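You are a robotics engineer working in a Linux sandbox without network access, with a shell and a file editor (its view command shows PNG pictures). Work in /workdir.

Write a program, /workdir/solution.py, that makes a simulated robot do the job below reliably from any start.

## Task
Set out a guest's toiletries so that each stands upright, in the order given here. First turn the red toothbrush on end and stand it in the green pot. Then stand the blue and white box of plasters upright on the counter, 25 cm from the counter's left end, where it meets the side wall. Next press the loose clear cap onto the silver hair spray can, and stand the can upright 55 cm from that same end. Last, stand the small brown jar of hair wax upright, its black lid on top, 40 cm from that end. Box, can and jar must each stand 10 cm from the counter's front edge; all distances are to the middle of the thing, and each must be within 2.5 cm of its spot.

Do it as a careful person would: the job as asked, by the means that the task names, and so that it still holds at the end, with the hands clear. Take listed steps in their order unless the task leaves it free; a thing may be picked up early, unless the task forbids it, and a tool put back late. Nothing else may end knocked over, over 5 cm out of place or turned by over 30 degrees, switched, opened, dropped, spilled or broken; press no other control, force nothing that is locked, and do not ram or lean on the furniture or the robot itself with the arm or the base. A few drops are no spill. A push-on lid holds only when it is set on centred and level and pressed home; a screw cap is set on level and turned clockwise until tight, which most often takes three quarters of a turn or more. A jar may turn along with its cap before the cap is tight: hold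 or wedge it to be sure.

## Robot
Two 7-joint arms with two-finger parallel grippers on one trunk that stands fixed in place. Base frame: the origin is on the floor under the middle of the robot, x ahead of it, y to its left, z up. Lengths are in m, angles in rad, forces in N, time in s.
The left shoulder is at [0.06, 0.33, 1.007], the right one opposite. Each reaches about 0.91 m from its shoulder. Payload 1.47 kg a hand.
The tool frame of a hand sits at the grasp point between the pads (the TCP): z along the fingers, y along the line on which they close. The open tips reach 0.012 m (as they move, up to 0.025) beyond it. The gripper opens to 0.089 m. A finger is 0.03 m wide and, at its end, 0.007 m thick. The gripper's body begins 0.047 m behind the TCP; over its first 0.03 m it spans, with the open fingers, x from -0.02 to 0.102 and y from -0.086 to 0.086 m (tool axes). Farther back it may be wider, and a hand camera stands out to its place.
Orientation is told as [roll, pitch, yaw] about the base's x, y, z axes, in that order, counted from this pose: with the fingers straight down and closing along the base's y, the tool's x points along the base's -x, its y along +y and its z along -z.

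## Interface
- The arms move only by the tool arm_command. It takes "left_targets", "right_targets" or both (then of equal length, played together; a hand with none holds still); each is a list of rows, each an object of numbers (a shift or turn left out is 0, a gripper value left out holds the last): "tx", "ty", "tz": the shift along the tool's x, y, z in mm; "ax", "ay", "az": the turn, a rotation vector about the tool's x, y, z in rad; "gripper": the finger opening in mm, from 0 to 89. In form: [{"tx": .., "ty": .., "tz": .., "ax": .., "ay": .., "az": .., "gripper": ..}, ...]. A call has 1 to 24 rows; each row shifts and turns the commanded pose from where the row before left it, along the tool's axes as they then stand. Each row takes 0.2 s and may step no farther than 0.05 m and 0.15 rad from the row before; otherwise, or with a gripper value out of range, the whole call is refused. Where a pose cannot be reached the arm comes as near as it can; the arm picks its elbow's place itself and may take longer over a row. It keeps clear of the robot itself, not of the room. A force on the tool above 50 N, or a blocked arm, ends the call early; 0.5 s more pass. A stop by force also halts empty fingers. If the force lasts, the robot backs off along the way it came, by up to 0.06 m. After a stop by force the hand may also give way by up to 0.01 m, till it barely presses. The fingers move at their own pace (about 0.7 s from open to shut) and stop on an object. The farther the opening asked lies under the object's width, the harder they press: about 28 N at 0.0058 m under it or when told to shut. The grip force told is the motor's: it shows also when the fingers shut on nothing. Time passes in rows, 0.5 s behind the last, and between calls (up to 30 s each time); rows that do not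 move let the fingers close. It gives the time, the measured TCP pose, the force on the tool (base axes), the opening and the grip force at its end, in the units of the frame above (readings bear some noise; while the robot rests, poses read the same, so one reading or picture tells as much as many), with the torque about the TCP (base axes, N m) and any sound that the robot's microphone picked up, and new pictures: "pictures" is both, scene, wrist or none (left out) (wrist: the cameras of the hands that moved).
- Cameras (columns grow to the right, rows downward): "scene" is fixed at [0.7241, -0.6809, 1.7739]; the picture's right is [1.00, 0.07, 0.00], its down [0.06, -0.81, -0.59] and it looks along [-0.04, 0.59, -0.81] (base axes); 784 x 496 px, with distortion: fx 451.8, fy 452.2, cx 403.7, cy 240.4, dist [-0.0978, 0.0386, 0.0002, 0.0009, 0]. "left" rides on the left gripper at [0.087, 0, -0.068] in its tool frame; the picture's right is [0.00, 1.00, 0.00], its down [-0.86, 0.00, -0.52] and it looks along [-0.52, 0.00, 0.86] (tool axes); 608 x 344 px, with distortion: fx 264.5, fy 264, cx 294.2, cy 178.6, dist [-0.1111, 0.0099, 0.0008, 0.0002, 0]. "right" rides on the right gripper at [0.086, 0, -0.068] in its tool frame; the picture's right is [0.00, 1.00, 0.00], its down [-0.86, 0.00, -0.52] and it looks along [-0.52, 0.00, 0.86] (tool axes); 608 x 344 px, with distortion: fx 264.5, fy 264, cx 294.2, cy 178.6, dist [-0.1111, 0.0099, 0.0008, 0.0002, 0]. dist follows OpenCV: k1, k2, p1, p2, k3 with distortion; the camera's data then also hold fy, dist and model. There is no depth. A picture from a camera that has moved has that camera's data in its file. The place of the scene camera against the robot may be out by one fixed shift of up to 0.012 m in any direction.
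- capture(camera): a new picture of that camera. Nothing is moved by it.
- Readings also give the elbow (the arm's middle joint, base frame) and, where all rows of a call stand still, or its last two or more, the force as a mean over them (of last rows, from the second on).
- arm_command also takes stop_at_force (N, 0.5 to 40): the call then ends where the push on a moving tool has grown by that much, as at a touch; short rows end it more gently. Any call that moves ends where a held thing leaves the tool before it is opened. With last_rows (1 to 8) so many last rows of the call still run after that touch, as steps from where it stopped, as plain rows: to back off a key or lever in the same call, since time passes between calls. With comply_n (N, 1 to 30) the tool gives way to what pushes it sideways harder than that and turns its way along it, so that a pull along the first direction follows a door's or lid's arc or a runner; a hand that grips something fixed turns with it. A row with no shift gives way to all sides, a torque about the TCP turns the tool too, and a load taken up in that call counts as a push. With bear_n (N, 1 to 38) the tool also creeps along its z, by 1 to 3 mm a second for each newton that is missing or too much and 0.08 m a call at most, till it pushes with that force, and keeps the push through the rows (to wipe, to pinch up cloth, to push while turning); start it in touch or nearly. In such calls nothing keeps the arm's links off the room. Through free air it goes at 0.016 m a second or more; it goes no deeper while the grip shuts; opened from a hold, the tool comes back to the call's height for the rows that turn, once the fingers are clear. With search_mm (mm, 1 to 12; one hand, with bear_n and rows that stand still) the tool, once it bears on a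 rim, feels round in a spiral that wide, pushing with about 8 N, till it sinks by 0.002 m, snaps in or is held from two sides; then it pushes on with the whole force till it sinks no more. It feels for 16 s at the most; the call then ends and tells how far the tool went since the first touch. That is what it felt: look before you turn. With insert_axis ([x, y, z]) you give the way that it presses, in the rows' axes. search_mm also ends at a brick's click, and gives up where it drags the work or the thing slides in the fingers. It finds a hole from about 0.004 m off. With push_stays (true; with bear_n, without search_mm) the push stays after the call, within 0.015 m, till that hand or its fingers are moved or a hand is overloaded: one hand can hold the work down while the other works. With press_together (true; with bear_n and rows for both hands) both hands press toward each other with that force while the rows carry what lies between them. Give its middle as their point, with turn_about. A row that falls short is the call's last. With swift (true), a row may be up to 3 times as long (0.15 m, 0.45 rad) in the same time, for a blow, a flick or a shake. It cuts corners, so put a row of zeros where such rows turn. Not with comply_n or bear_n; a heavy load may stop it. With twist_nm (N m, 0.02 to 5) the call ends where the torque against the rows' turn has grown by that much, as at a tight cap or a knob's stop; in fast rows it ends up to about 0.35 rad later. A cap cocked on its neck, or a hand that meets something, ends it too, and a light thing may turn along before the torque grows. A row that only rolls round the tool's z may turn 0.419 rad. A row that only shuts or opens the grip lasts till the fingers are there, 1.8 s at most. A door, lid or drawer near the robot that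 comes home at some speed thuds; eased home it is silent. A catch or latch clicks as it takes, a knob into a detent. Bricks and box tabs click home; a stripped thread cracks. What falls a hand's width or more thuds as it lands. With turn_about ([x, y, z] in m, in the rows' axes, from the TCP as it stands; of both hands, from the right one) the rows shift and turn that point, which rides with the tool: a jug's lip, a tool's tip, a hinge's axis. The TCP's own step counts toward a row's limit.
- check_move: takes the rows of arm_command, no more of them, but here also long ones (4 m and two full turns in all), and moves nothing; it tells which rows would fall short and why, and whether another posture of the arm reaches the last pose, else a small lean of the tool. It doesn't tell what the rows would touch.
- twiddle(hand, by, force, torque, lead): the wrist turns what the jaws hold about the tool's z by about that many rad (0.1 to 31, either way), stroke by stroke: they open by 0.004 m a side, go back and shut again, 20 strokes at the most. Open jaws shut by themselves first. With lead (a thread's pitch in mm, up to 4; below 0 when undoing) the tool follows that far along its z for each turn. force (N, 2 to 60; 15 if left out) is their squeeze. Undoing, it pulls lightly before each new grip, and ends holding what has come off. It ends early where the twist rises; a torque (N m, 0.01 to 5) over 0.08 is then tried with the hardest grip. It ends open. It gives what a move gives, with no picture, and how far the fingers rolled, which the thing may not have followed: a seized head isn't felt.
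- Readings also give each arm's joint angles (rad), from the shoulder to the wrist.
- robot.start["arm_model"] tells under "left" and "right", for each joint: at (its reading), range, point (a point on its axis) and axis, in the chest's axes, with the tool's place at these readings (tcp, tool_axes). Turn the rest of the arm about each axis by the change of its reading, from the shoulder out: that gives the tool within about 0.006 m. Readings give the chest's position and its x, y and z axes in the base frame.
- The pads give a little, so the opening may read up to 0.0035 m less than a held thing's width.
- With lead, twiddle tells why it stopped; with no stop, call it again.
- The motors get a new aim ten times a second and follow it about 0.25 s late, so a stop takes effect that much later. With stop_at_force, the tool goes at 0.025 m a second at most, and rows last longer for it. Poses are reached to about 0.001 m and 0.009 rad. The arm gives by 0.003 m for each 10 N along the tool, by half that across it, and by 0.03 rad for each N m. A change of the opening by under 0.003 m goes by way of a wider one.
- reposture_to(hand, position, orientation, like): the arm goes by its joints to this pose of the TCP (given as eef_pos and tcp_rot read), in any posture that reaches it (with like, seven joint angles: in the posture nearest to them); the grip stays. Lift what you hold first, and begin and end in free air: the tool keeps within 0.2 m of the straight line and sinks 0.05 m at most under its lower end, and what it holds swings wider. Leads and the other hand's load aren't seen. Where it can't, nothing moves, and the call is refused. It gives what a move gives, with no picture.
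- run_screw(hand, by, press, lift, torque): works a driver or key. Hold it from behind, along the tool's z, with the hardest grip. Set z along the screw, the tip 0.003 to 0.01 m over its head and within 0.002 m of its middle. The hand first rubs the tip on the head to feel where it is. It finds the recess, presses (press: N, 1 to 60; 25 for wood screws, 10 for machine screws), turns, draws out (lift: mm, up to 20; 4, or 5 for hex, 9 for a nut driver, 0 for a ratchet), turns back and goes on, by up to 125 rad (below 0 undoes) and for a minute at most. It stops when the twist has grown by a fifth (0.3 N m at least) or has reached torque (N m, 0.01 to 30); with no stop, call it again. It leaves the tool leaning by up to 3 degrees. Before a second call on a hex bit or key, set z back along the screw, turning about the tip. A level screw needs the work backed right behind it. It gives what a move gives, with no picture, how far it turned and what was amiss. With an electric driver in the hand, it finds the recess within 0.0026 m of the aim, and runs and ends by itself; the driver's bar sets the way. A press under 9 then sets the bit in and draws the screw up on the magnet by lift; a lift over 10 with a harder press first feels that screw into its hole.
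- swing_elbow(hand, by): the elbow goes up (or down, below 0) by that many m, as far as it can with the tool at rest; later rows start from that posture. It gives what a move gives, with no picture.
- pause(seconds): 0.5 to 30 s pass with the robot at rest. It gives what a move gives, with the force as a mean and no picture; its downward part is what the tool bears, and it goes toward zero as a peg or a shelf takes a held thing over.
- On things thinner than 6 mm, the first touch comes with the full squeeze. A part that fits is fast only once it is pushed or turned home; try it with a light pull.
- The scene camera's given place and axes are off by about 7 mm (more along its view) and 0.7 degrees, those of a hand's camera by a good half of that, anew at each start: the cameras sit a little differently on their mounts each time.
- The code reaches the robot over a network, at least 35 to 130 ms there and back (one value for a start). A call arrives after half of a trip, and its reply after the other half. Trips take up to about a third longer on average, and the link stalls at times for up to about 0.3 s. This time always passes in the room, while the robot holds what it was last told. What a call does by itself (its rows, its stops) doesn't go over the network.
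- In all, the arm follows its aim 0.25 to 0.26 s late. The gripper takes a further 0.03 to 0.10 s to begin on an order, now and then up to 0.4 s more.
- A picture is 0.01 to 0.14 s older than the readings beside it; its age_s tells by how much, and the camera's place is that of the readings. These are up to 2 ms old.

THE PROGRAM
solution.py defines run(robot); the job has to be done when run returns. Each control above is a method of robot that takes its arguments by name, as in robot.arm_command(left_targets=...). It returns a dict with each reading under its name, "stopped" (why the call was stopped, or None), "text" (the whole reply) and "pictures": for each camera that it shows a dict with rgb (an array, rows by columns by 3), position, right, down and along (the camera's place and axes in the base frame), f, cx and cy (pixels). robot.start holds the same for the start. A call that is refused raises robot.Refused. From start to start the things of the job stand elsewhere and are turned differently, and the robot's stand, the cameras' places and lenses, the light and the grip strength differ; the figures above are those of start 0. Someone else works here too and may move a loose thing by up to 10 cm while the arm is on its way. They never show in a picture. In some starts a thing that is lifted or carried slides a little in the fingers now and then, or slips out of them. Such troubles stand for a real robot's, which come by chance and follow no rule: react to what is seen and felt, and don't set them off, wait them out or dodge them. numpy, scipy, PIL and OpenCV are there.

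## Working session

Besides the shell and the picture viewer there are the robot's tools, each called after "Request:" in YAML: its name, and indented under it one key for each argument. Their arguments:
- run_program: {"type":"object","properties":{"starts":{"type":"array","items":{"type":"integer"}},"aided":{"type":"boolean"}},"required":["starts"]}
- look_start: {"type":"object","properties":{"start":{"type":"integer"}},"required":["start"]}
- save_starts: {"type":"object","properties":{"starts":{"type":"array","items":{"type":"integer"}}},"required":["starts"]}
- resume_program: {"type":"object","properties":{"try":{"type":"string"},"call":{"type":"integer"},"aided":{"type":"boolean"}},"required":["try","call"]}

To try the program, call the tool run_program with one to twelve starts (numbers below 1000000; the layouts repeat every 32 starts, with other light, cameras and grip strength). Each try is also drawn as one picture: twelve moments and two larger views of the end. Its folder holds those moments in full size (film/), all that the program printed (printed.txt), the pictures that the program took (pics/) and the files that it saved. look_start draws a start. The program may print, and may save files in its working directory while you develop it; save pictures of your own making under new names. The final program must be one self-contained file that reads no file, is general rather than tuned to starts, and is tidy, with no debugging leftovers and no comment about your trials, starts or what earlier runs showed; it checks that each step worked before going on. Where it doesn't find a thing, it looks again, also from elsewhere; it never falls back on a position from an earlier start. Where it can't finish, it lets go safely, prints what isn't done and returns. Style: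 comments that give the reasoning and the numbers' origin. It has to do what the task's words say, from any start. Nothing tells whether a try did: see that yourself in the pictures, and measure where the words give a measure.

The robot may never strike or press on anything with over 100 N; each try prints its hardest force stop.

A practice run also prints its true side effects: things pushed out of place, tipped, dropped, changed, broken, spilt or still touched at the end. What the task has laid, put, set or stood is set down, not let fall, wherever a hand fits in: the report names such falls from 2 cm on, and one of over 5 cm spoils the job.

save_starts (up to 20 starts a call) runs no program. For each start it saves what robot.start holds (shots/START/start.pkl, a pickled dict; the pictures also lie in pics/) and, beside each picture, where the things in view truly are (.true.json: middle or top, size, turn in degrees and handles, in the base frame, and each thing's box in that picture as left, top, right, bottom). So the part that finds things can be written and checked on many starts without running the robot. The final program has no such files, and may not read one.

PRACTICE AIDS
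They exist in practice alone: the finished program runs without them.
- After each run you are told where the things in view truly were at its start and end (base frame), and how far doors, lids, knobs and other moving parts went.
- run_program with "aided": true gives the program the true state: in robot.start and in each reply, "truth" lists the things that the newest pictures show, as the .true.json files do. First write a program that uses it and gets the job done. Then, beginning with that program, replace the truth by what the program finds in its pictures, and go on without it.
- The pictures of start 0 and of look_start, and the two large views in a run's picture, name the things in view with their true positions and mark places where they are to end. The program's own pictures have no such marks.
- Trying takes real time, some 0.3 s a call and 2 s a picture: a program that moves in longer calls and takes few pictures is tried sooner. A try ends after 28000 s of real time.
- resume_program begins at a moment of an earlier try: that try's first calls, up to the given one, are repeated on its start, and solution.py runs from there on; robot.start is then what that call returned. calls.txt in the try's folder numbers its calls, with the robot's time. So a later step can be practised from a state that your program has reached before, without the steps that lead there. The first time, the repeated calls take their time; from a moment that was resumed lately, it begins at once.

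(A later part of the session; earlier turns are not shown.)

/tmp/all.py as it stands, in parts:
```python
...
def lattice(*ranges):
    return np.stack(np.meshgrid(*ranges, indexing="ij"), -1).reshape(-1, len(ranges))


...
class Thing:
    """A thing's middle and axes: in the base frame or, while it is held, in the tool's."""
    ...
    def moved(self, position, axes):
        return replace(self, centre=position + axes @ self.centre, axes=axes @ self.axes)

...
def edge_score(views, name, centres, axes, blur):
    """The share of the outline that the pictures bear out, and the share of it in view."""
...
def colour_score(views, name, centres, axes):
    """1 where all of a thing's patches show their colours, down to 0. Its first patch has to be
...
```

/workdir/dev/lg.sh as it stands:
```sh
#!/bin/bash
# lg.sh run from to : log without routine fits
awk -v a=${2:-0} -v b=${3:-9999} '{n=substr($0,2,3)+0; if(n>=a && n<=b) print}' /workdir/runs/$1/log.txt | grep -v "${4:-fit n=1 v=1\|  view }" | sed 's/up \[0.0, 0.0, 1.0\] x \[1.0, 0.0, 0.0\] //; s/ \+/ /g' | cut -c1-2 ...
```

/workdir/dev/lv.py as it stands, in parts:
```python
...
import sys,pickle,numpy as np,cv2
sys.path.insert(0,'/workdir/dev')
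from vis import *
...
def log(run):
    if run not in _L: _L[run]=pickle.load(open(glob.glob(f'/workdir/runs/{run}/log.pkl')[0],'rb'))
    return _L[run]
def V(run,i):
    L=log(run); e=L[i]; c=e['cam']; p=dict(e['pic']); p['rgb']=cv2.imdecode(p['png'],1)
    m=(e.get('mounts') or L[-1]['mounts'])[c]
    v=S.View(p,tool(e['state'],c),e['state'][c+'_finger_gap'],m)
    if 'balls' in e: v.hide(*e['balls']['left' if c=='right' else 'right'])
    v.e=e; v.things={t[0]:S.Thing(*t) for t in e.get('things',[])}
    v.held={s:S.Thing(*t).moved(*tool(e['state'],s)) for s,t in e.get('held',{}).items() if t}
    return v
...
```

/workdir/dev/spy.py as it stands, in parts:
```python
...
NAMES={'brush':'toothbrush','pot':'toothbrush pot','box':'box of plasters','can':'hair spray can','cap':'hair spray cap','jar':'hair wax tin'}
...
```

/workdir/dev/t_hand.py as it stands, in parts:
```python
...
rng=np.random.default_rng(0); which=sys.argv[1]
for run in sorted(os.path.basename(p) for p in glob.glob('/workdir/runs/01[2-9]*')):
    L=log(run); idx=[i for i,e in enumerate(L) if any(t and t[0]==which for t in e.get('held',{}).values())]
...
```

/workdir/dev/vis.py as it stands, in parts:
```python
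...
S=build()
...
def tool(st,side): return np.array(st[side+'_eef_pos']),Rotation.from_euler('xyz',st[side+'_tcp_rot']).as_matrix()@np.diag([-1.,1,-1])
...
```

View /tmp/v.png

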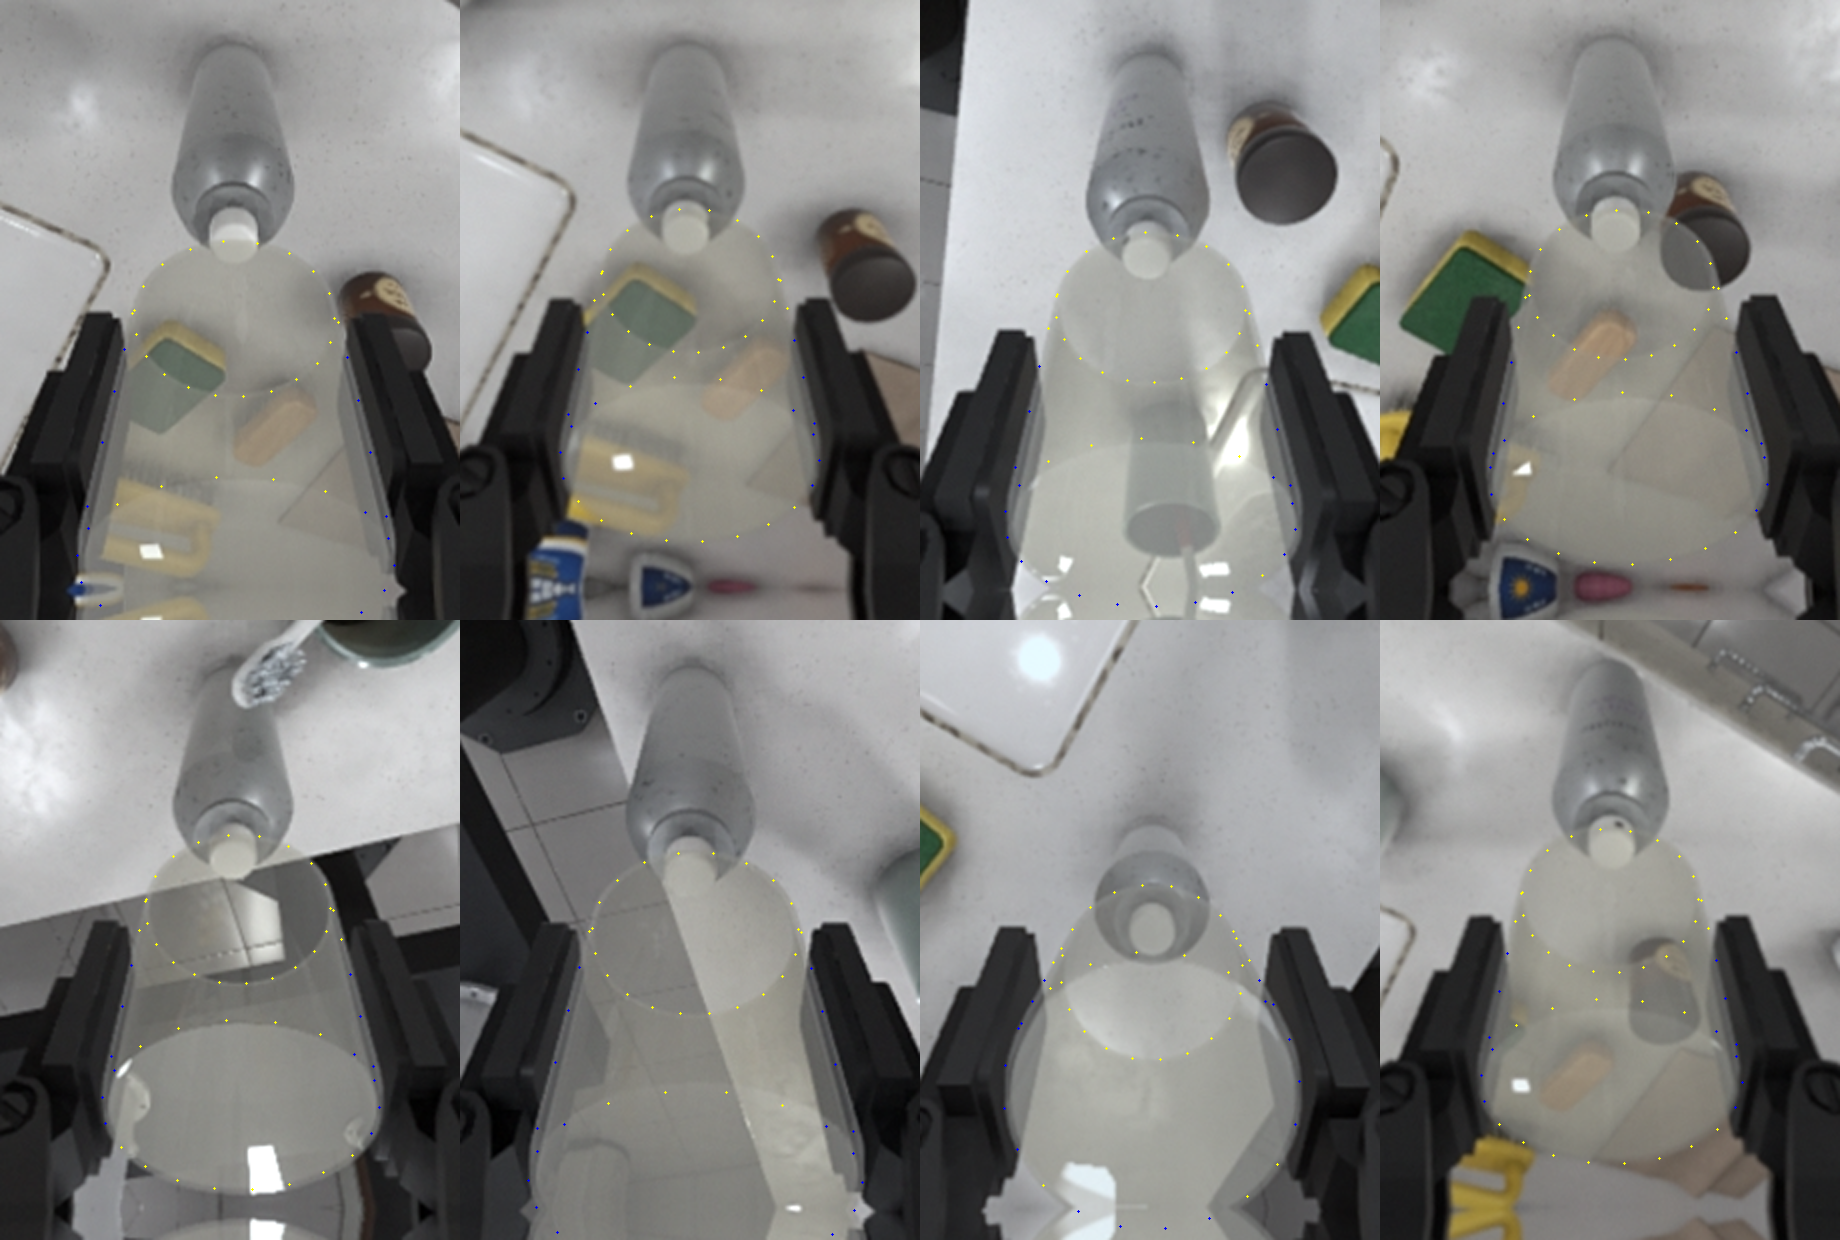

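```bash
cd /workdir/dev && export OMP_NUM_THREADS=1 OPENBLAS_NUM_THREADS=1 && cat > /tmp/t.py <<'E'
import sys; sys.path.insert(0,'/workdir/dev')
from lv import *
import os
for run in sorted(os.path.basename(p) for p in glob.glob('/workdir/runs/01[2-9]*')):
    L=log(run); idx=[i for i,e in enumerate(L) if any(t and t[0]=='cap' for t in e.get('held',{}).values())]
    if not idx: continue
    side=[s for s,t in L[idx[0]]['held'].items() if t][0]; own=V(run,idx[0])
    tl=tool(own.e['state'],side); held=S.Thing(*own.e['held'][side]); T=np.array(own.e['truth'][NAMES['cap']]['centre'])
    w=held.moved(*tl); across=np.cross(w.up,tl[1][:,1]); a=np.arange(-22,22.1,.5)*.001; b=np.arange(-15,15.1,.5)*.001
    g=S.lattice(a,b); C=w.centre+g[:,:1]*w.up+g[:,1:]*across; out=''
    for blur,col in((0.6,1),(0.6,0),(1.5,0)):
        e=S.edge_score([own],'cap',C,np.tile(w.axes,(len(C),1,1)),blur)[0]
        if col: e=e*S.colour_score([own],'cap',C,np.tile(w.axes,(len(C),1,1)))
        e=e.reshape(len(a),len(b)); ax=e[:,28:33].max(1); i=ax.argmax(); I,J=np.unravel_index(e.argmax(),e.shape); far=e[:,np.abs(b)>.003].max()
        out+=f' | ax {a[i]*1000:5.1f} s{ax.max():.2f} free {a[I]*1000:5.1f},{b[J]*1000:5.1f} far/ax {far/ax.max():.2f}'
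    print(run[-9:],f'true {(T-w.centre)@w.up*1000:5.1f},{(T-w.centre)@across*1000:4.1f}',out)
E
python /tmp/t.py
```

```text
2_start41 true   5.0,-2.8  | ax   6.0 s0.10 free   5.0, -2.0 far/ax 0.87 | ax   6.0 s0.17 free   5.0, -2.0 far/ax 0.87 | ax   6.5 s0.14 free   5.5, -2.0 far/ax 0.96
2_start42 true   0.3,-1.8  | ax   0.0 s0.21 free  -1.0, -2.0 far/ax 0.92 | ax   0.5 s0.23 free  -1.0, -2.0 far/ax 0.92 | ax   0.0 s0.19 free  -1.0, -2.0 far/ax 0.94
2_start43 true  -0.1, 0.2  | ax   0.5 s0.19 free   0.5,  0.0 far/ax 0.89 | ax   0.5 s0.19 free   0.5,  0.0 far/ax 0.89 | ax   0.0 s0.16 free   0.0, -0.5 far/ax 0.89
2_start44 true   0.3,-0.6  | ax   0.5 s0.20 free   0.5,  0.0 far/ax 0.78 | ax   0.5 s0.20 free   0.5,  0.0 far/ax 0.78 | ax   0.5 s0.16 free   0.5,  0.0 far/ax 0.83
3_start41 true  -0.1, 0.2  | ax  -0.5 s0.18 free  -0.5, -1.0 far/ax 0.74 | ax  -0.5 s0.18 free  -0.5, -1.0 far/ax 0.74 | ax   0.0 s0.15 free   0.0, -0.5 far/ax 0.76
3_start42 true   0.1,-0.1  | ax   0.5 s0.18 free   0.5,  0.0 far/ax 0.88 | ax  -0.5 s0.22 free  -0.5, -1.0 far/ax 0.84 | ax  -0.5 s0.19 free  -0.5, -0.5 far/ax 0.88
3_start45 true   0.1,-0.3  | ax   0.0 s0.17 free   0.0, -0.5 far/ax 0.70 | ax   0.0 s0.25 free   0.0, -0.5 far/ax 0.73 | ax   0.0 s0.20 free   0.0, -0.5 far/ax 0.84
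3_start46 true  12.3, 0.2  | ax  11.5 s0.15 free  11.5,  0.5 far/ax 0.90 | ax  11.5 s0.15 free  11.5,  0.5 far/ax 0.90 | ax  11.0 s0.13 free  11.0, -0.5 far/ax 0.90
3_start48 true   0.6,-0.7  | ax   1.0 s0.25 free   1.0,  0.0 far/ax 0.67 | ax   1.0 s0.25 free   1.0,  0.0 far/ax 0.67 | ax   1.0 s0.19 free   1.0, -0.5 far/ax 0.82
4_start41 true   0.6, 0.2  | ax   1.0 s0.14 free   1.0,  0.5 far/ax 0.70 | ax   1.0 s0.24 free   1.0,  0.5 far/ax 0.70 | ax   0.5 s0.18 free   0.5,  0.0 far/ax 0.76
4_start47 true   0.1,-0.7  | ax   1.5 s0.13 free   1.5,  0.0 far/ax 0.73 | ax   1.5 s0.14 free   1.5,  0.0 far/ax 0.73 | ax   1.5 s0.11 free   1.5,  0.0 far/ax 0.79
4_start49 true   0.5, 0.4  | ax  -1.5 s0.04 free  -1.5,  0.5 far/ax 0.72 | ax  -0.5 s0.17 free  -0.5,  0.5 far/ax 0.80 | ax   1.0 s0.14 free   1.0,  1.0 far/ax 0.87
4_start50 true   2.6, 0.3  | ax  -0.5 s0.23 free   0.0,  1.5 far/ax 0.82 | ax  -0.5 s0.23 free   0.0,  1.5 far/ax 0.82 | ax  -1.0 s0.17 free  -1.0,  1.0 far/ax 0.95
4_start51 true  -0.1,-0.3  | ax   2.0 s0.10 free   2.5,  2.0 far/ax 0.95 | ax   2.0 s0.10 free   2.5,  2.0 far/ax 0.95 | ax   2.0 s0.09 free   2.5,  2.0 far/ax 0.95
4_start52 true   0.8,-0.8  | ax   1.0 s0.27 free   1.0,  0.0 far/ax 0.54 | ax   1.0 s0.27 free   1.0,  0.0 far/ax 0.54 | ax   1.0 s0.20 free   1.0,  0.0 far/ax 0.70
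4_start53 true   2.4,-0.4  | ax   3.5 s0.23 free   3.5,  0.5 far/ax 0.69 | ax   3.5 s0.23 free   3.5,  0.5 far/ax 0.69 | ax   3.5 s0.19 free   3.5,  0.5 far/ax 0.70
4_start54 true  12.6, 0.4  | ax  12.5 s0.10 free  14.0,  2.0 far/ax 1.10 | ax  12.5 s0.12 free  14.0,  2.0 far/ax 0.92 | ax  13.0 s0.10 free  14.0,  2.0 far/ax 0.93
4_start55 true  -0.2, 0.1  | ax   2.0 s0.15 free   2.5,  1.5 far/ax 0.88 | ax   1.0 s0.23 free   1.0,  1.0 far/ax 0.79 | ax   1.0 s0.18 free   1.0,  1.0 far/ax 0.90
4_start63 true  -0.2,-0.9  | ax   0.0 s0.11 free   0.0, -0.5 far/ax 0.87 | ax   0.0 s0.16 free   0.0, -0.5 far/ax 0.70 | ax   0.0 s0.12 free   0.0, -0.5 far/ax 0.84
```

```bash
cd /workdir/dev && ./lg.sh 014_start63 86 122 'fit n=1 v=1 .* \(pot\|jar\)\|  view ' | cut -c1-180 | head -40; echo; ./lg.sh 014_start41 82 94 'fit n=1 v=1 .* \(pot\|jar\|box\)' | cut -c1-160;  echo; ./lg.sh 014_start49 0 14 | cut -c1-160 | grep 'brush\|!!'
```

```text
[ 86 156.9] fit n=1 v=1 d=0.65 s=0.36 can [533.7, 2.8, 918.5] err [-1.3, -8.2, 8.5] tilt 0 yaw -137.0
[ 86 156.9] fit n=1 v=1 d=0.26 s=0.31 can [534.8, 10.7, 918.5] err [-0.2, -0.3, 8.5] tilt 0 yaw -137.0
[ 86 156.9] fit n=729 v=1 d=0.26 s=0.31 can [535.0, 10.9, 918.5] err [0.0, -0.1, 8.5] tilt 0 yaw -137.0
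[ 86 156.9] fit n=1 v=1 d=0.49 s=0.31 box [480.0, 313.9, 868.5] up [-0.0, 0.0, 1.0] x [0.06, -1.0, -0.0] err [-3.0, -20.1, 0.5] tilt 0 yaw -90.0
[ 86 156.9] inhand s=0.18 shift [0.0, 0.0, 0.0] turn 0.000 | old err [-0.8, -0.8, -0.1] tilt 1 yaw -150.0 | new err [-0.8, -0.8, -0.1] tilt 1 yaw -150.0
[ 87 158.8] carried to [0.53, 0.01, 1.01, 4.19, -0.02, 0.0] 0.0514 10.5s cap err [0.1, -0.4, -0.1] tilt 1 yaw -150.0
[ 88 163.5] feel 3 True short of aim [-1.0, 0.3, 27.1] F [0.9, -0.6, 1.0] gap 0.0514
[ 89 167.3] heard: snap
[ 89 167.3] feel 16 True short of aim [-0.4, 0.3, 20.2] F [-0.1, -1.7, 0.6] gap 0.0514
[ 91 170.6] load 1.92
[ 91 170.6] plan_pick left box [0.48, 0.31, 0.91, 4.77, 0.0, 0.0] 2.1s
[101 190.3] fit n=1 v=1 d=0.45 s=0.19 box [475.0, 313.8, 868.5] up [-0.0, 0.0, 1.0] x [-0.08, -1.0, -0.0] err [-8.0, -20.2, 0.5] tilt 0 yaw -90.0
[101 190.3] fit n=640 v=1 d=0.46 s=0.33 box [477.6, 329.4, 868.5] up [-0.0, 0.0, 1.0] x [-0.04, -1.0, -0.0] err [-5.4, -4.6, 0.5] tilt 0 yaw -90.0
[103 195.6] feel 4 False short of aim [-0.6, 1.9, 1.4] F [0.4, -0.2, -0.2] gap 0.0558
[104 195.6] fit n=1 v=1 d=0.16 s=0.44 box [482.5, 337.2, 868.5] up [-0.0, 0.0, 1.0] x [0.03, -1.0, -0.0] err [-0.5, 3.2, 0.5] tilt 0 yaw -90.0
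[104 195.6] fit n=648 v=1 d=0.16 s=0.45 box [482.7, 337.2, 868.5] up [-0.0, 0.0, 1.0] x [0.03, -1.0, -0.0] err [-0.3, 3.2, 0.5] tilt 0 yaw -90.0
[104 195.6] !! TROUBLE the box has moved
[111 222.7] feel 6 False short of aim [-0.3, 0.5, 1.1] F [-0.2, 0.2, -0.6] gap 0.0561
[113 222.7] carried to [0.55, 0.43, 1.01, 4.71, -0.02, 0.0] 0.0561 1.5s capped err [17.0, 419.5, 27.6] tilt 0 yaw -135.0
[114 226.1] feel 2.5 False short of aim [-0.5, 0.5, 2.2] F [0.4, 0.4, -1.0] gap 0.0565
[115 227.9] !! TROUBLE the capped did not come down on its place
[118 239.5] feel 2.5 True short of aim [-1.1, -1.0, 22.3] F [-0.1, 0.0, -0.2] gap 0.0563
[119 240.9] let go capped [551.9, 431.4, 747.3] up [0.0, -0.01, 1.0] x [0.87, 0.5, -0.0] err [15.9, 418.4, -162.7] tilt 0 yaw -135.0
[120 242.6] !! find missing {'capped'}

[ 82 150.2] view left 31 [0.53, 0.23, 0.97, 7.85, 0.0, 0.0]
[ 83 150.2] view right 32 [0.36, -0.42, 1.21, -1.96, -0.45, 0.0]
[ 84 150.2] fit n=1 v=1 d=0.26 s=0.39 cap [629.9, 181.6, 846.0] err [-0.1, 1.6, 0.0] tilt 0 yaw -90.0
[ 84 150.2] fit n=619 v=1 d=0.19 s=0.44 box [529.4, 233.3, 868.5] up [0.0, 0.0, 1.0] x [0.0, -1.0, 0.0] err [0.4, -1.7, 0.5] tilt 0 yaw -90.0
[ 84 150.2] plan_pick left cap [0.63, 0.18, 0.86, 7.85, 0.42, 0.0] 17.0s
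[ 86 171.9] view left 33 [0.63, 0.18, 1.08, 7.85, 0.42, 0.0]
[ 87 171.9] view right 34 [0.36, -0.42, 1.21, -1.96, -0.45, 0.0]
[ 88 171.9] fit n=1 v=1 d=0.33 s=0.06 cap [632.9, 178.9, 846.0] err [2.9, -1.1, 0.0] tilt 0 yaw -90.0
[ 88 171.9] fit n=668 v=1 d=0.33 s=0.06 cap [627.8, 175.1, 846.0] err [-2.2, -4.9, 0.0] tilt 0 yaw -90.0
[ 88 171.9] !! TROUBLE the cap is not where it was
[ 88 171.9] !! find missing {'cap'}
[ 89 176.6] view left 35 [0.53, 0.28, 1.16, 6.28, 0.5, 0.0]
[ 91 179.2] view left 36 [0.53, 0.08, 1.16, 6.28, 0.5, 0.0]
[ 92 179.2] fit n=6001 v=2 d=0.43 s=0.35 cap [632.3, 180.4, 846.0] err [2.3, 0.4, 0.0] tilt 0 yaw -90.0
[ 92 179.2] fit n=6001 v=2 d=0.47 s=0.28 cap [791.9, 31.3, 842.0] up [-0.1, -1.0, 0.0] x [-0.0, -0.0, -1.0] err [161.9, -148.7, -4.0] tilt 0 yaw -90.0
[ 92 179.2] plan_pick left cap [0.63, 0.18, 0.86, 5.24, 0.42, 0.0] 30.4s
[ 94 213.1] view left 37 [0.63, 0.18, 1.08, 5.24, 0.42, 0.0]

[ 8 17.5] fit n=5969 v=5 d=0.73 s=0.14 brush [477.4, -319.3, 823.0] up [-1.0, -0.04, 0.0] x [-0.0, -0.0, -1.0] err [7.4, -1.3, -1.0] tilt 0 yaw -175.0
[ 8 17.5] !! find missing {'brush'}
[ 13 36.7] fit n=5969 v=2 d=0.50 s=0.31 brush [470.7, -324.8, 823.0] up [-0.99, -0.11, 0.0] x [-0.0, -0.0, -1.0] err [0.7, -6.8, -1.0] tilt 0 yaw -175.0
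[ 14 42.7] plan_pick right brush [0.43, -0.33, 0.84, 0.11, 0.0, 0.0] 2.1s
```

```bash
cd /workdir/dev && python lv.py 014_start41:33,35 014_start49:2,3 014_start53:15 014_start63:31 && grep 'END brush\|let go brush\|inpot' ../runs/014_start53/log.txt | cut -c1-170; ./lg.sh 014_start53 33 42 | cut -c1-170
```

```text
[ 38   92.0]   let go brush [564.4, -30.1, 913.6] up [-0.05, 0.16, 0.99] x [-0.25, 0.95, -0.17] err [-1.6, 2.9, 8.6] tilt 57 yaw 107.0
[ 43  109.5]       inpot s=0.83 brush [566.5, -30.4, 905.0] up [-0.14, 0.46, 0.87] x [0.0, 0.88, -0.47] err [0.5, 2.6, 0.0] tilt 57 yaw 107.0
[123  237.8]       inpot s=0.86 brush [566.4, -30.8, 905.1] up [-0.14, 0.46, 0.87] x [0.0, 0.88, -0.47] err [0.4, 2.2, 0.1] tilt 57 yaw 107.0
[126  249.0] END brush [566.4, -30.8, 905.1] up [-0.14, 0.46, 0.87] x [0.0, 0.88, -0.47] err [0.4, 2.2, 0.1] tilt 57 yaw 107.0
[ 33 80.6] fit n=702 v=1 d=0.46 s=0.42 pot [570.8, -50.7, 866.0] err [2.8, 0.3, 0.0] tilt 0 yaw 175.0
[ 33 80.6] fit n=658 v=1 d=0.39 s=0.26 can [510.7, 34.2, 918.5] err [0.7, 1.2, 8.5] tilt 0 yaw -167.0
[ 33 80.6] inhand s=0.45 shift [-0.2, -0.0, 4.7] turn 0.000 | old err [-0.2, 1.1, -2.1] tilt 80 yaw 106.0 | new err [-1.4, 5.6, -2.7] tilt 80 yaw 106.0
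[ 34 82.5] carried to [0.57, -0.05, 0.96, -1.31, -1.4, 0.0] 0.0096 2.6s brush err [-1.0, 5.3, -2.9] tilt 80 yaw 106.0
[ 36 90.3] feel 2.5 True short of aim [-0.5, 0.5, 26.8] F [0.5, -0.4, 0.1] gap 0.0096
[ 37 90.3] fit n=702 v=1 d=0.46 s=0.32 pot [570.5, -50.7, 866.0] err [2.5, 0.3, 0.0] tilt 0 yaw 175.0
[ 37 90.3] fit n=658 v=1 d=0.39 s=0.26 can [510.7, 34.0, 918.5] err [0.7, 1.0, 8.5] tilt 0 yaw -167.0
[ 38 92.0] let go brush [564.4, -30.1, 913.6] up [-0.05, 0.16, 0.99] x [-0.25, 0.95, -0.17] err [-1.6, 2.9, 8.6] tilt 57 yaw 107.0
```

View /tmp/v.png

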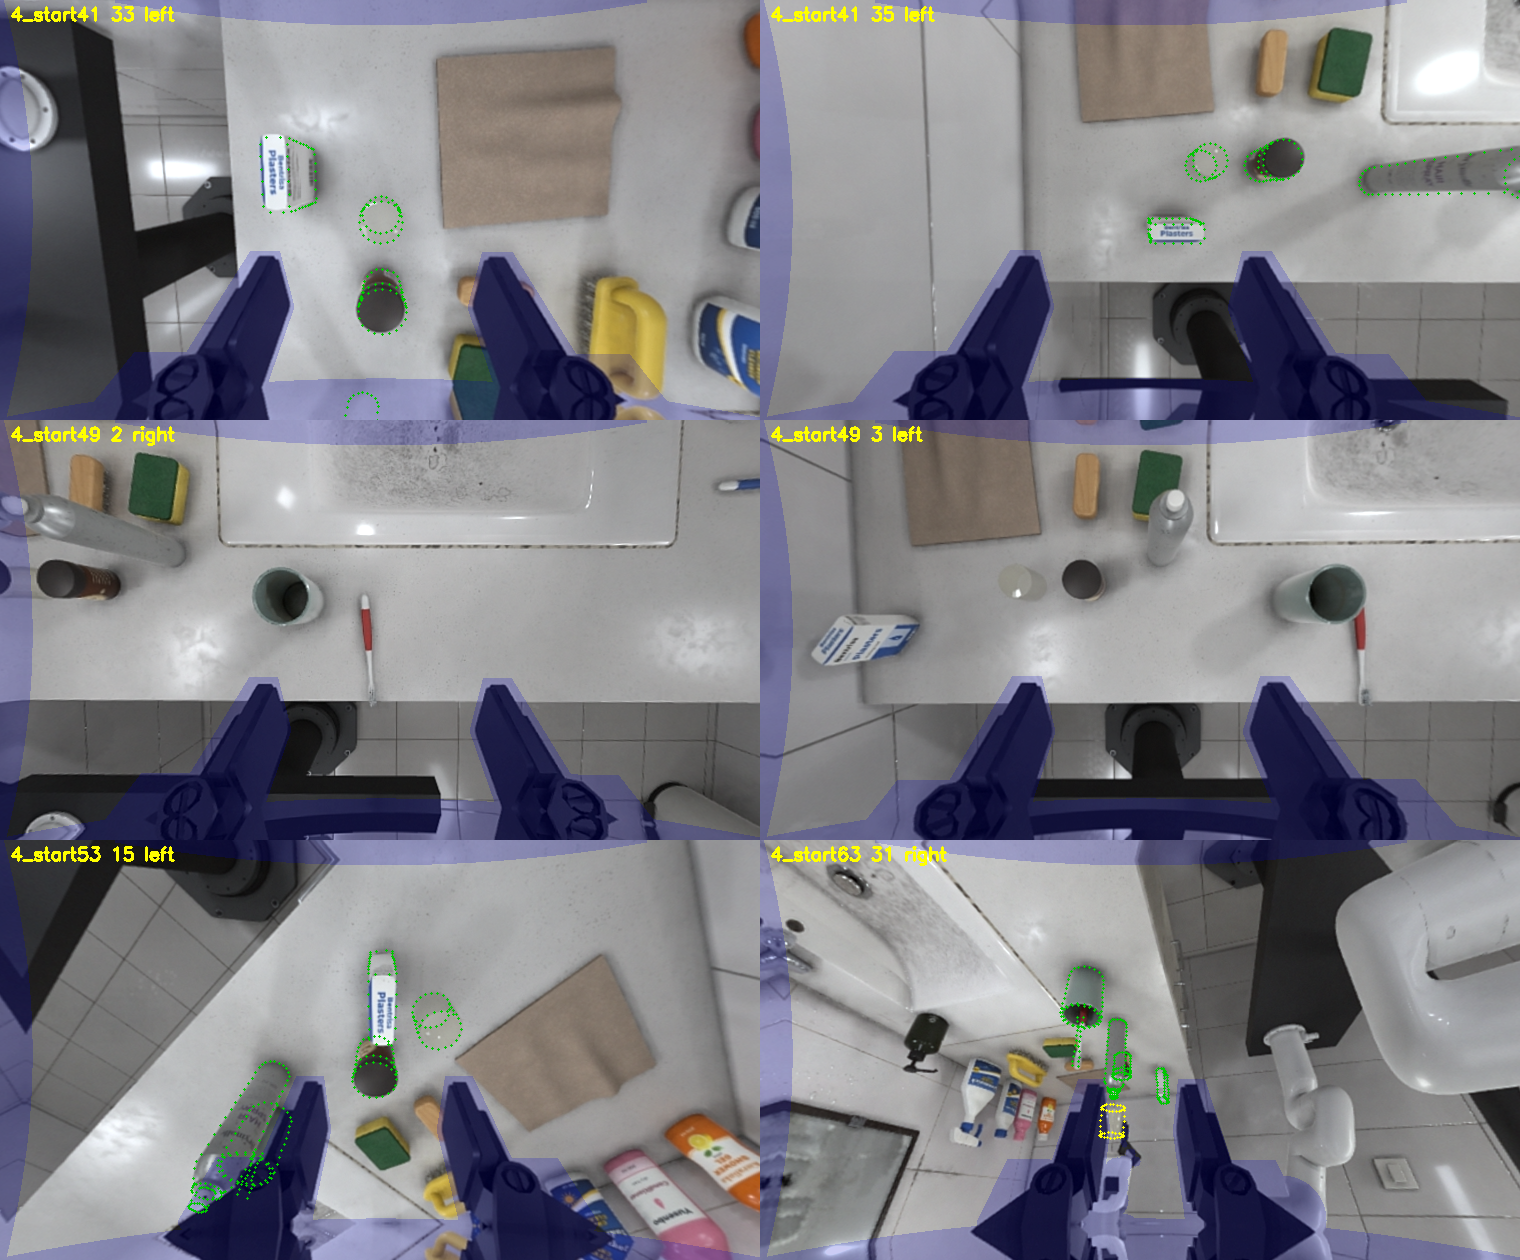

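```bash
cd /workdir/dev; wc -l parts/*; cat parts/10_geometry.py parts/20_arm.py
```

```text
  196 parts/10_geometry.py
  206 parts/20_arm.py
  314 parts/30_plan.py
  154 parts/40_view.py
  240 parts/41_shapes.py
  218 parts/50_world.py
  427 parts/60_job.py
 1755 total
"""Set out a guest's toiletries: toothbrush, box of plasters, hair spray, hair wax."""
from dataclasses import dataclass, replace
from itertools import product

import cv2
import numpy as np
from scipy.spatial.transform import Rotation

# ---------------------------------------------------------------------------
# The job and the things (metres, radians, newtons; base frame)
# ---------------------------------------------------------------------------

FROM_EDGE = 0.10                                       # from the task
FROM_WALL = {"box": 0.25, "can": 0.55, "jar": 0.40}    # from the task
COUNTER_Z = 0.816                                      # height of the counter top
UP = np.array([0.0, 0.0, 1.0])

# Half sizes along each thing's own axes; its z points up when it stands as it should.
HALF = {
    "brush": (0.007, 0.007, 0.095),
    "handle": (0.007, 0.007, 0.095),    # the brush again, as it is known while its head is in the hand
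    "pot": (0.039, 0.039, 0.050),
    "box": (0.036, 0.013, 0.0525),
    "can": (0.023, 0.023, 0.1025),      # with the spray button
    "capped": (0.026, 0.026, 0.1055),   # the can with its cap on
    "cap": (0.026, 0.026, 0.030),
    "jar": (0.028, 0.028, 0.036),       # with the lid
}
POT_FLOOR = 0.006     # thickness of the pot's bottom
CAP_SEAT = 0.151      # height of the cap's rim over the can's foot once it is home


def unit(v):
    return v / np.maximum(np.linalg.norm(v, axis=-1, keepdims=True), 1e-12)


def wrap(angle):
    return (angle + np.pi) % (2 * np.pi) - np.pi


def turn(axis, angle):
    """Rotation matrices about the x (0), y (1) or z (2) axis, for any shape of angle."""
    angle = np.asarray(angle, float)
    i, j = (axis + 1) % 3, (axis + 2) % 3
    out = np.zeros(angle.shape + (3, 3))
    out[..., axis, axis] = 1
    out[..., i, i] = out[..., j, j] = np.cos(angle)
    out[..., j, i] = np.sin(angle)
    out[..., i, j] = -np.sin(angle)
    return out


def apply(rot, v):
    return (rot @ np.asarray(v, float)[..., None])[..., 0]


def transposed(rot):
    return np.swapaxes(rot, -1, -2)


# A hand's pose is [x, y, z, heading, tilt, roll]. With the fingers straight down, the
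# heading is the side on which the camera rides. A tilt swings the fingers toward the
# heading and leaves the closing line level; a roll leans the hand along that line.
X, Y, Z, HEADING, TILT, ROLL = range(6)


def tool_axes(pose):
    pose = np.asarray(pose, float)
    return (turn(2, pose[..., HEADING]) @ turn(0, pose[..., ROLL]) @ turn(1, -pose[..., TILT])
            @ np.diag([1.0, -1.0, -1.0]))


def pose_from(position, axes, heading_near):
    """The inverse of tool_axes; of the equal headings, the one nearest to heading_near."""
    heading, roll, pitch = Rotation.from_matrix(axes @ np.diag([1.0, -1.0, -1.0])).as_euler("ZXY")
    return np.r_[position, heading_near + wrap(heading - heading_near), -pitch, roll]


def lattice(*ranges):
    return np.stack(np.meshgrid(*ranges, indexing="ij"), -1).reshape(-1, len(ranges))


def raised(pose, by):
    return pose + np.multiply.outer(by, [0, 0, 1, 0, 0, 0])


@dataclass
class Thing:
    """A thing's middle and axes: in the base frame or, while it is held, in the tool's."""
    name: str
    centre: np.ndarray
    axes: np.ndarray

    @property
    def half(self):
        return np.array(HALF[self.name])

    @property
    def up(self):
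        return self.axes[:, 2]

    @property
    def upright(self):
        return self.up[2] > 0.95

    def moved(self, position, axes):
        return replace(self, centre=position + axes @ self.centre, axes=axes @ self.axes)

    def seen_from(self, position, axes):
        return replace(self, centre=axes.T @ (self.centre - position), axes=axes.T @ self.axes)

    def depth(self):
        """How far the lowest point lies under the middle."""
        down = np.abs(self.axes[2])
        if self.name == "box":
            return down @ self.half
        return np.hypot(down[0], down[1]) * self.half[0] + down[2] * self.half[2]

    def distance(self, points):
        """Signed distance of points (3, ...) from the thing, taken as a block or a cylinder."""
        local = np.tensordot(self.axes.T.astype(points.dtype), points, 1)
        x, y, z = (np.abs(row - shift) for row, shift in zip(local, (self.centre @ self.axes).tolist()))
        a, b, c = HALF[self.name]
        if self.name == "box":
            return block_distance(block_distance(x - a, y - b), z - c)
        return block_distance(np.sqrt(x * x + y * y) - a, z - c)

    def balls(self):
        """Balls (x, y, z, radius) that fill the thing, for the clearance while it is carried."""
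        a, radius, c = self.half
        along = np.linspace(-1, 1, int(c / 0.015) + 2) * (c - radius)
        across = np.linspace(-1, 1, 4) * (a - radius) if self.name == "box" else [0.0]
        balls = [(x, 0, z, radius) for x in across for z in along]
        if self.name == "box":
            balls += [(x * a, y * radius, z * c, 0) for x, y, z in product((-1, 1), repeat=3)]
        else:
            balls += [(radius * np.cos(k), radius * np.sin(k), z, 0)
                      for k in np.arange(6) * np.pi / 3 for z in (-c, c)]
        balls = np.array(balls)
        return np.c_[self.centre + balls[:, :3] @ self.axes.T, balls[:, 3]]


def block_distance(a, b):
    """Signed distance from a corner, given how far points lie outside its two faces."""
    return np.where((a > 0) & (b > 0), np.sqrt(a * a + b * b), np.maximum(a, b))


def standing(name, xy, yaw=0.0):
    return Thing(name, np.r_[xy[0], xy[1], COUNTER_Z + HALF[name][2]], turn(2, yaw))


def resting(name, axes):
    """A thing that rests on the counter with these axes, as yet at no place in particular."""
    thing = Thing(name, np.zeros(3), axes)
    return replace(thing, centre=(COUNTER_Z + thing.depth()) * UP)


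def settled(thing):
    """A thing that is let go on the counter comes to rest on its lowest side."""
    k = np.argmax(np.abs(thing.axes[2]))
    righting, _ = Rotation.align_vectors([UP], [thing.axes[:, k] * np.sign(thing.axes[2, k])])
    return resting(thing.name, righting.as_matrix() @ thing.axes).moved(thing.centre * [1, 1, 0], np.eye(3))


@dataclass
class Counter:
    """The front left corner of the counter top and the way its depth runs."""
    corner: np.ndarray
    yaw: float

    def place(self, from_edge, from_wall):
        return self.corner + apply(turn(2, self.yaw)[:2, :2], np.stack([from_edge, -from_wall], -1))

    def measure(self, points):
        """Distances of points (2 or 3, ...) from the front edge and from the side wall."""
        x, y = points[0] - float(self.corner[0]), points[1] - float(self.corner[1])
        cos, sin = float(np.cos(self.yaw)), float(np.sin(self.yaw))
        return cos * x + sin * y, sin * x - cos * y

    def top_distance(self, points):
        """Distance from the top; the margin of 0.03 in front takes in the cupboard handles."""
        from_edge, _ = self.measure(points)
        return block_distance(-0.03 - from_edge, points[2] - COUNTER_Z)

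    def room_distance(self, points):
        """Distance from the side wall and from the rows of other things at the back."""
        from_edge, from_wall = self.measure(points)
        height = points[2] - COUNTER_Z
        nearest = from_wall
        # Begins at (from the edge), height: sponge and nail brush; scrubbing brush;
        # bottles, soap and tap; the back wall.
        for begins, top in ((0.315, 0.04), (0.46, 0.10), (0.52, 0.32), (0.62, 2.0)):
            nearest = np.minimum(nearest, block_distance(begins - from_edge, height - top))
        return nearest


# ---------------------------------------------------------------------------
# The arms: a model to plan with, and the means to move
# ---------------------------------------------------------------------------

OPEN = 0.089
FINGER_HALF_WIDTH = 0.015
FINGER_BALLS = 16       # the first so many balls of hand_balls are the fingers


def tip_reach(gap):
    """How far the tips reach beyond the TCP; they move on an arc as the fingers shut."""
    return np.interp(gap, [0.0, 0.04, 0.065, OPEN], [0.0245, 0.024, 0.020, 0.012])


def lowest_tip(tilt, gap):
    """How far the lowest corner of the fingers lies under the TCP."""
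    return tip_reach(gap) * np.cos(tilt) + FINGER_HALF_WIDTH * np.abs(np.sin(tilt))


def hand_balls(gap):
    """Balls (x, y, z, radius) in the tool frame that cover the hand, measured on the gripper."""
    tip, inner = tip_reach(gap), gap / 2
    knuckle_y, knuckle_z = 0.054 + 0.36 * gap, -0.056 - (0.024 - tip)
    balls = [(x, s * (inner + r), tip - back, r) for s in (-1, 1) for x in (-0.009, 0.009)
             for back, r in ((0.004, 0.005), (0.017, 0.0075), (0.030, 0.0075), (0.043, 0.0075))]
    for s in (-1, 1):
        balls += [(0, s * (knuckle_y - 0.009), knuckle_z, 0.011),
                  (0, s * (knuckle_y + inner) / 2, (knuckle_z + tip - 0.045) / 2, 0.011),
                  (-0.010, s * 0.040, -0.060, 0.014), (0.018, s * 0.040, -0.060, 0.014),
                  (0.004, s * 0.024, -0.076, 0.029), (0, s * 0.018, -0.108, 0.035),
                  (0, s * 0.016, -0.136, 0.038)]
    balls += [(0, 0, z, 0.044) for z in (-0.17, -0.21, -0.25)]
    balls += [(0.093, 0, -0.080, 0.022), (0.060, 0, -0.108, 0.012)]   # the camera and its strut
    balls += [(-0.038, 0, -0.100, 0.027)]                             # the block opposite it
    return np.array(balls)


class Arm:
    """Kinematics from robot.start["arm_model"], for many postures at once."""

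    # The links as balls: between which joints, how far along, radius (with the motor housings).
    LINKS = ((3, 3, 0.0, 0.105), (3, 5, 0.3, 0.075), (3, 5, 0.55, 0.065), (3, 5, 0.8, 0.065),
             (5, 5, 0.0, 0.080), (5, 6, 0.4, 0.055))

    def __init__(self, model, chest_position, chest_axes):
        chest = np.array(chest_axes).T
        self.zero = np.array(model["at"])
        self.limits = np.array(model["range"])
        self.points = np.array(model["point"] + [model["tcp"]]) @ chest.T + chest_position
        self.axes = unit(np.array(model["axis"]) @ chest.T)
        self.tool = chest @ np.array(model["tool_axes"]).T
        self.skew = np.array([np.cross(np.eye(3), axis) for axis in self.axes])

    def forward(self, joints):
        """Joint points followed by the TCP, joint axes, and the tool's axes."""
        rot = np.broadcast_to(np.eye(3), (len(joints), 3, 3))
        points, axes = [np.broadcast_to(self.points[0], (len(joints), 3))], []
        for i, skew in enumerate(self.skew):
            angle = (joints[:, i] - self.zero[i])[:, None, None]
            axes.append(rot @ self.axes[i])
            rot = rot @ (np.eye(3) + np.sin(angle) * skew + (1 - np.cos(angle)) * (skew @ skew))
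            points.append(points[-1] + rot @ (self.points[i + 1] - self.points[i]))
        return np.stack(points, 1), np.stack(axes, 1), rot @ self.tool

    def link_balls(self, points):
        centres = [points[..., a, :] * (1 - u) + points[..., b, :] * u for a, b, u, _ in self.LINKS]
        return np.stack(centres, -2), np.array([link[3] for link in self.LINKS])

    def follow(self, joints, paths):
        """Postures along paths of poses. The robot takes the least joint motion at each step,
        and so does this. Returns postures, joint points and the miss at each step."""
        joints = np.broadcast_to(joints, (len(paths), 7))
        postures, all_points, misses = [], [], []
        points, axes, rot = self.forward(joints)
        for poses in np.swapaxes(paths, 0, 1):
            wanted = tool_axes(poses)
            for last in (False, False, True):
                off = wanted @ transposed(rot)
                error = np.c_[poses[:, :3] - points[:, 7],
                              (off - transposed(off))[:, [2, 0, 1], [1, 2, 0]] / 2]
                if last:
                    break
                jac = np.concatenate([np.cross(axes, points[:, 7:] - points[:, :7]), axes], 2)
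                gram = transposed(jac) @ jac + 1e-5 * np.eye(6)
                joints = joints + np.clip((jac @ np.linalg.solve(gram, error[..., None]))[..., 0], -0.5, 0.5)
                points, axes, rot = self.forward(joints)
            postures.append(joints)
            all_points.append(points)
            misses.append(np.linalg.norm(error * [1, 1, 1, 0.2, 0.2, 0.2], axis=1))
        return np.stack(postures, 1), np.stack(all_points, 1), np.stack(misses, 1)


def subdivide(routes, step, angle):
    """Poses along routes (..., waypoints, 6), in steps no longer than step and angle."""
    pieces = [routes[..., :1, :]]
    for k in range(routes.shape[-2] - 1):
        begin, leg = routes[..., k:k + 1, :], routes[..., k + 1:k + 2, :] - routes[..., k:k + 1, :]
        # The three angles' axes are at right angles or nearly so.
        count = max(np.linalg.norm(leg[..., :3], axis=-1).max() / step,
                    np.linalg.norm(leg[..., 3:], axis=-1).max() / angle)
        count = int(np.ceil(count - 1e-6))
        pieces.append(begin + leg * (np.arange(1, count + 1) / max(count, 1))[:, None])
    return np.concatenate(pieces, -2)


class Hand:
    """One arm of the robot, moved through poses."""

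    def __init__(self, robot, side, readings):
        self.robot, self.side, self.readings = robot, side, readings
        self.arm = Arm(robot.start["arm_model"][side], readings["chest position"], readings["chest axes"])
        self.shoulder = self.arm.points[0]
        self.pose = pose_from(*self.measured(), np.pi)   # the commanded pose, which rows build on
        self.held = None        # the thing between the fingers, in the tool frame
        self.width = 0.0        # the opening at which the fingers took hold of it
        self.mount = None       # the camera's place, once it is calibrated

    def read(self, what):
        return np.array(self.readings[f"{self.side}_{what}"])

    def measured(self):
        """Position and axes of the tool as read."""
        axes = Rotation.from_euler("xyz", self.read("tcp_rot")).as_matrix() @ np.diag([-1.0, 1.0, -1.0])
        return self.read("eef_pos"), axes

    @property
    def joints(self):
        return self.read("joint angles")

    @property
    def gap(self):
        return float(self.read("finger_gap"))

    def balls(self):
        """Centres and radii of balls that cover the arm and the hand as they stand."""
        position, axes = self.measured()
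        links, radii = self.arm.link_balls(self.arm.forward(self.joints[None])[0][0])
        hand = hand_balls(self.gap)
        return np.vstack([links, position + hand[:, :3] @ axes.T]), np.r_[radii, hand[:, 3]]

    def take(self, reply):
        self.readings.update(reply)
        return reply

    def command(self, rows, **options):
        return self.take(self.robot.arm_command(**{f"{self.side}_targets": rows}, **options))

    def move(self, route, step=0.04, angle=0.13, **options):
        """Go through the route's poses. Returns why the robot stopped early, or None."""
        route = np.vstack([self.pose, route])
        path = subdivide(route, step, angle)
        if len(path) == 1:
            return None
        # The arm comes to rest the nearer to its aim the shorter the last rows are.
        if np.linalg.norm(path[-1, :3] - path[-2, :3]) > 0.004:
            path = np.vstack([path[:-1], path[-2] + np.outer([0.6, 0.87, 0.97, 1], path[-1] - path[-2])])
        for first in range(0, len(path) - 1, 24):
            stopped = self.play(path[first:first + 25], **options)
            position, axes = self.measured()
            line = subdivide(path[first:first + 25], 0.0002, 0.005)
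            nearest = line[np.argmin(np.linalg.norm(line[:, :3] - position, axis=1)
                                     + 0.02 * np.linalg.norm(tool_axes(line) - axes, axis=(1, 2)))]
            reached = pose_from(position, axes, nearest[HEADING])
            if stopped:
                # After a touch that was asked for, the robot's commanded pose lies on the rows'
                # line, as far along as the tool got. After any other stop it is the measured one.
                self.pose = nearest if "as much as was asked" in stopped else reached
                if "left the tool" in stopped:
                    self.grip(0)    # the opening then tells whether anything is still held
                return stopped.split(";")[0]
            # Under a push of 16 N the arm may give by 15 mm; more means that the pose is out of reach.
            if np.linalg.norm((reached - self.pose) * [1, 1, 1, 0.2, 0.2, 0.2]) > 0.025:
                self.play(subdivide(np.array([self.pose, reached]), 0.04, 0.13)[:25])
                return "the arm fell short"
        return None

    def play(self, path, **options):
        """One call's worth of poses, the first of them the commanded pose as it stands."""
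        axes = tool_axes(path)
        shifts = apply(transposed(axes[:-1]), np.diff(path[:, :3], axis=0)) * 1000
        turns = Rotation.from_matrix(transposed(axes[:-1]) @ axes[1:]).as_rotvec()
        rows = [dict(zip(("tx", "ty", "tz", "ax", "ay", "az"), row)) for row in np.c_[shifts, turns].tolist()]
        self.pose = path[-1]
        return self.command(rows, **options)["stopped"]

    def unbend(self):
        """Come back to the same pose with the wrist bent the usual way, in which it reaches more."""
        orientation = self.read("tcp_rot").tolist()
        try:
            self.take(self.robot.reposture_to(hand=self.side, position=self.read("eef_pos").tolist(),
                                              orientation=orientation, like=[*self.arm.zero[:6].tolist(), 0.0]))
        except self.robot.Refused:
            return
        self.pose = pose_from(*self.measured(), self.pose[HEADING])

    def feel(self, pose, force, step=0.004):
        """Go slowly toward a pose until the tool meets something. True if it did."""
        stopped = self.move([pose], step, stop_at_force=force)
        return stopped is not None and "force" in stopped

    def grip(self, gap):
        self.command([{"gripper": float(np.clip(gap, 0, OPEN)) * 1000}])

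    def load(self):
        """The weight that the hand bears, as the mean over a second."""
        return -self.take(self.robot.pause(seconds=1.0))[f"{self.side}_mean force"][Z]
```

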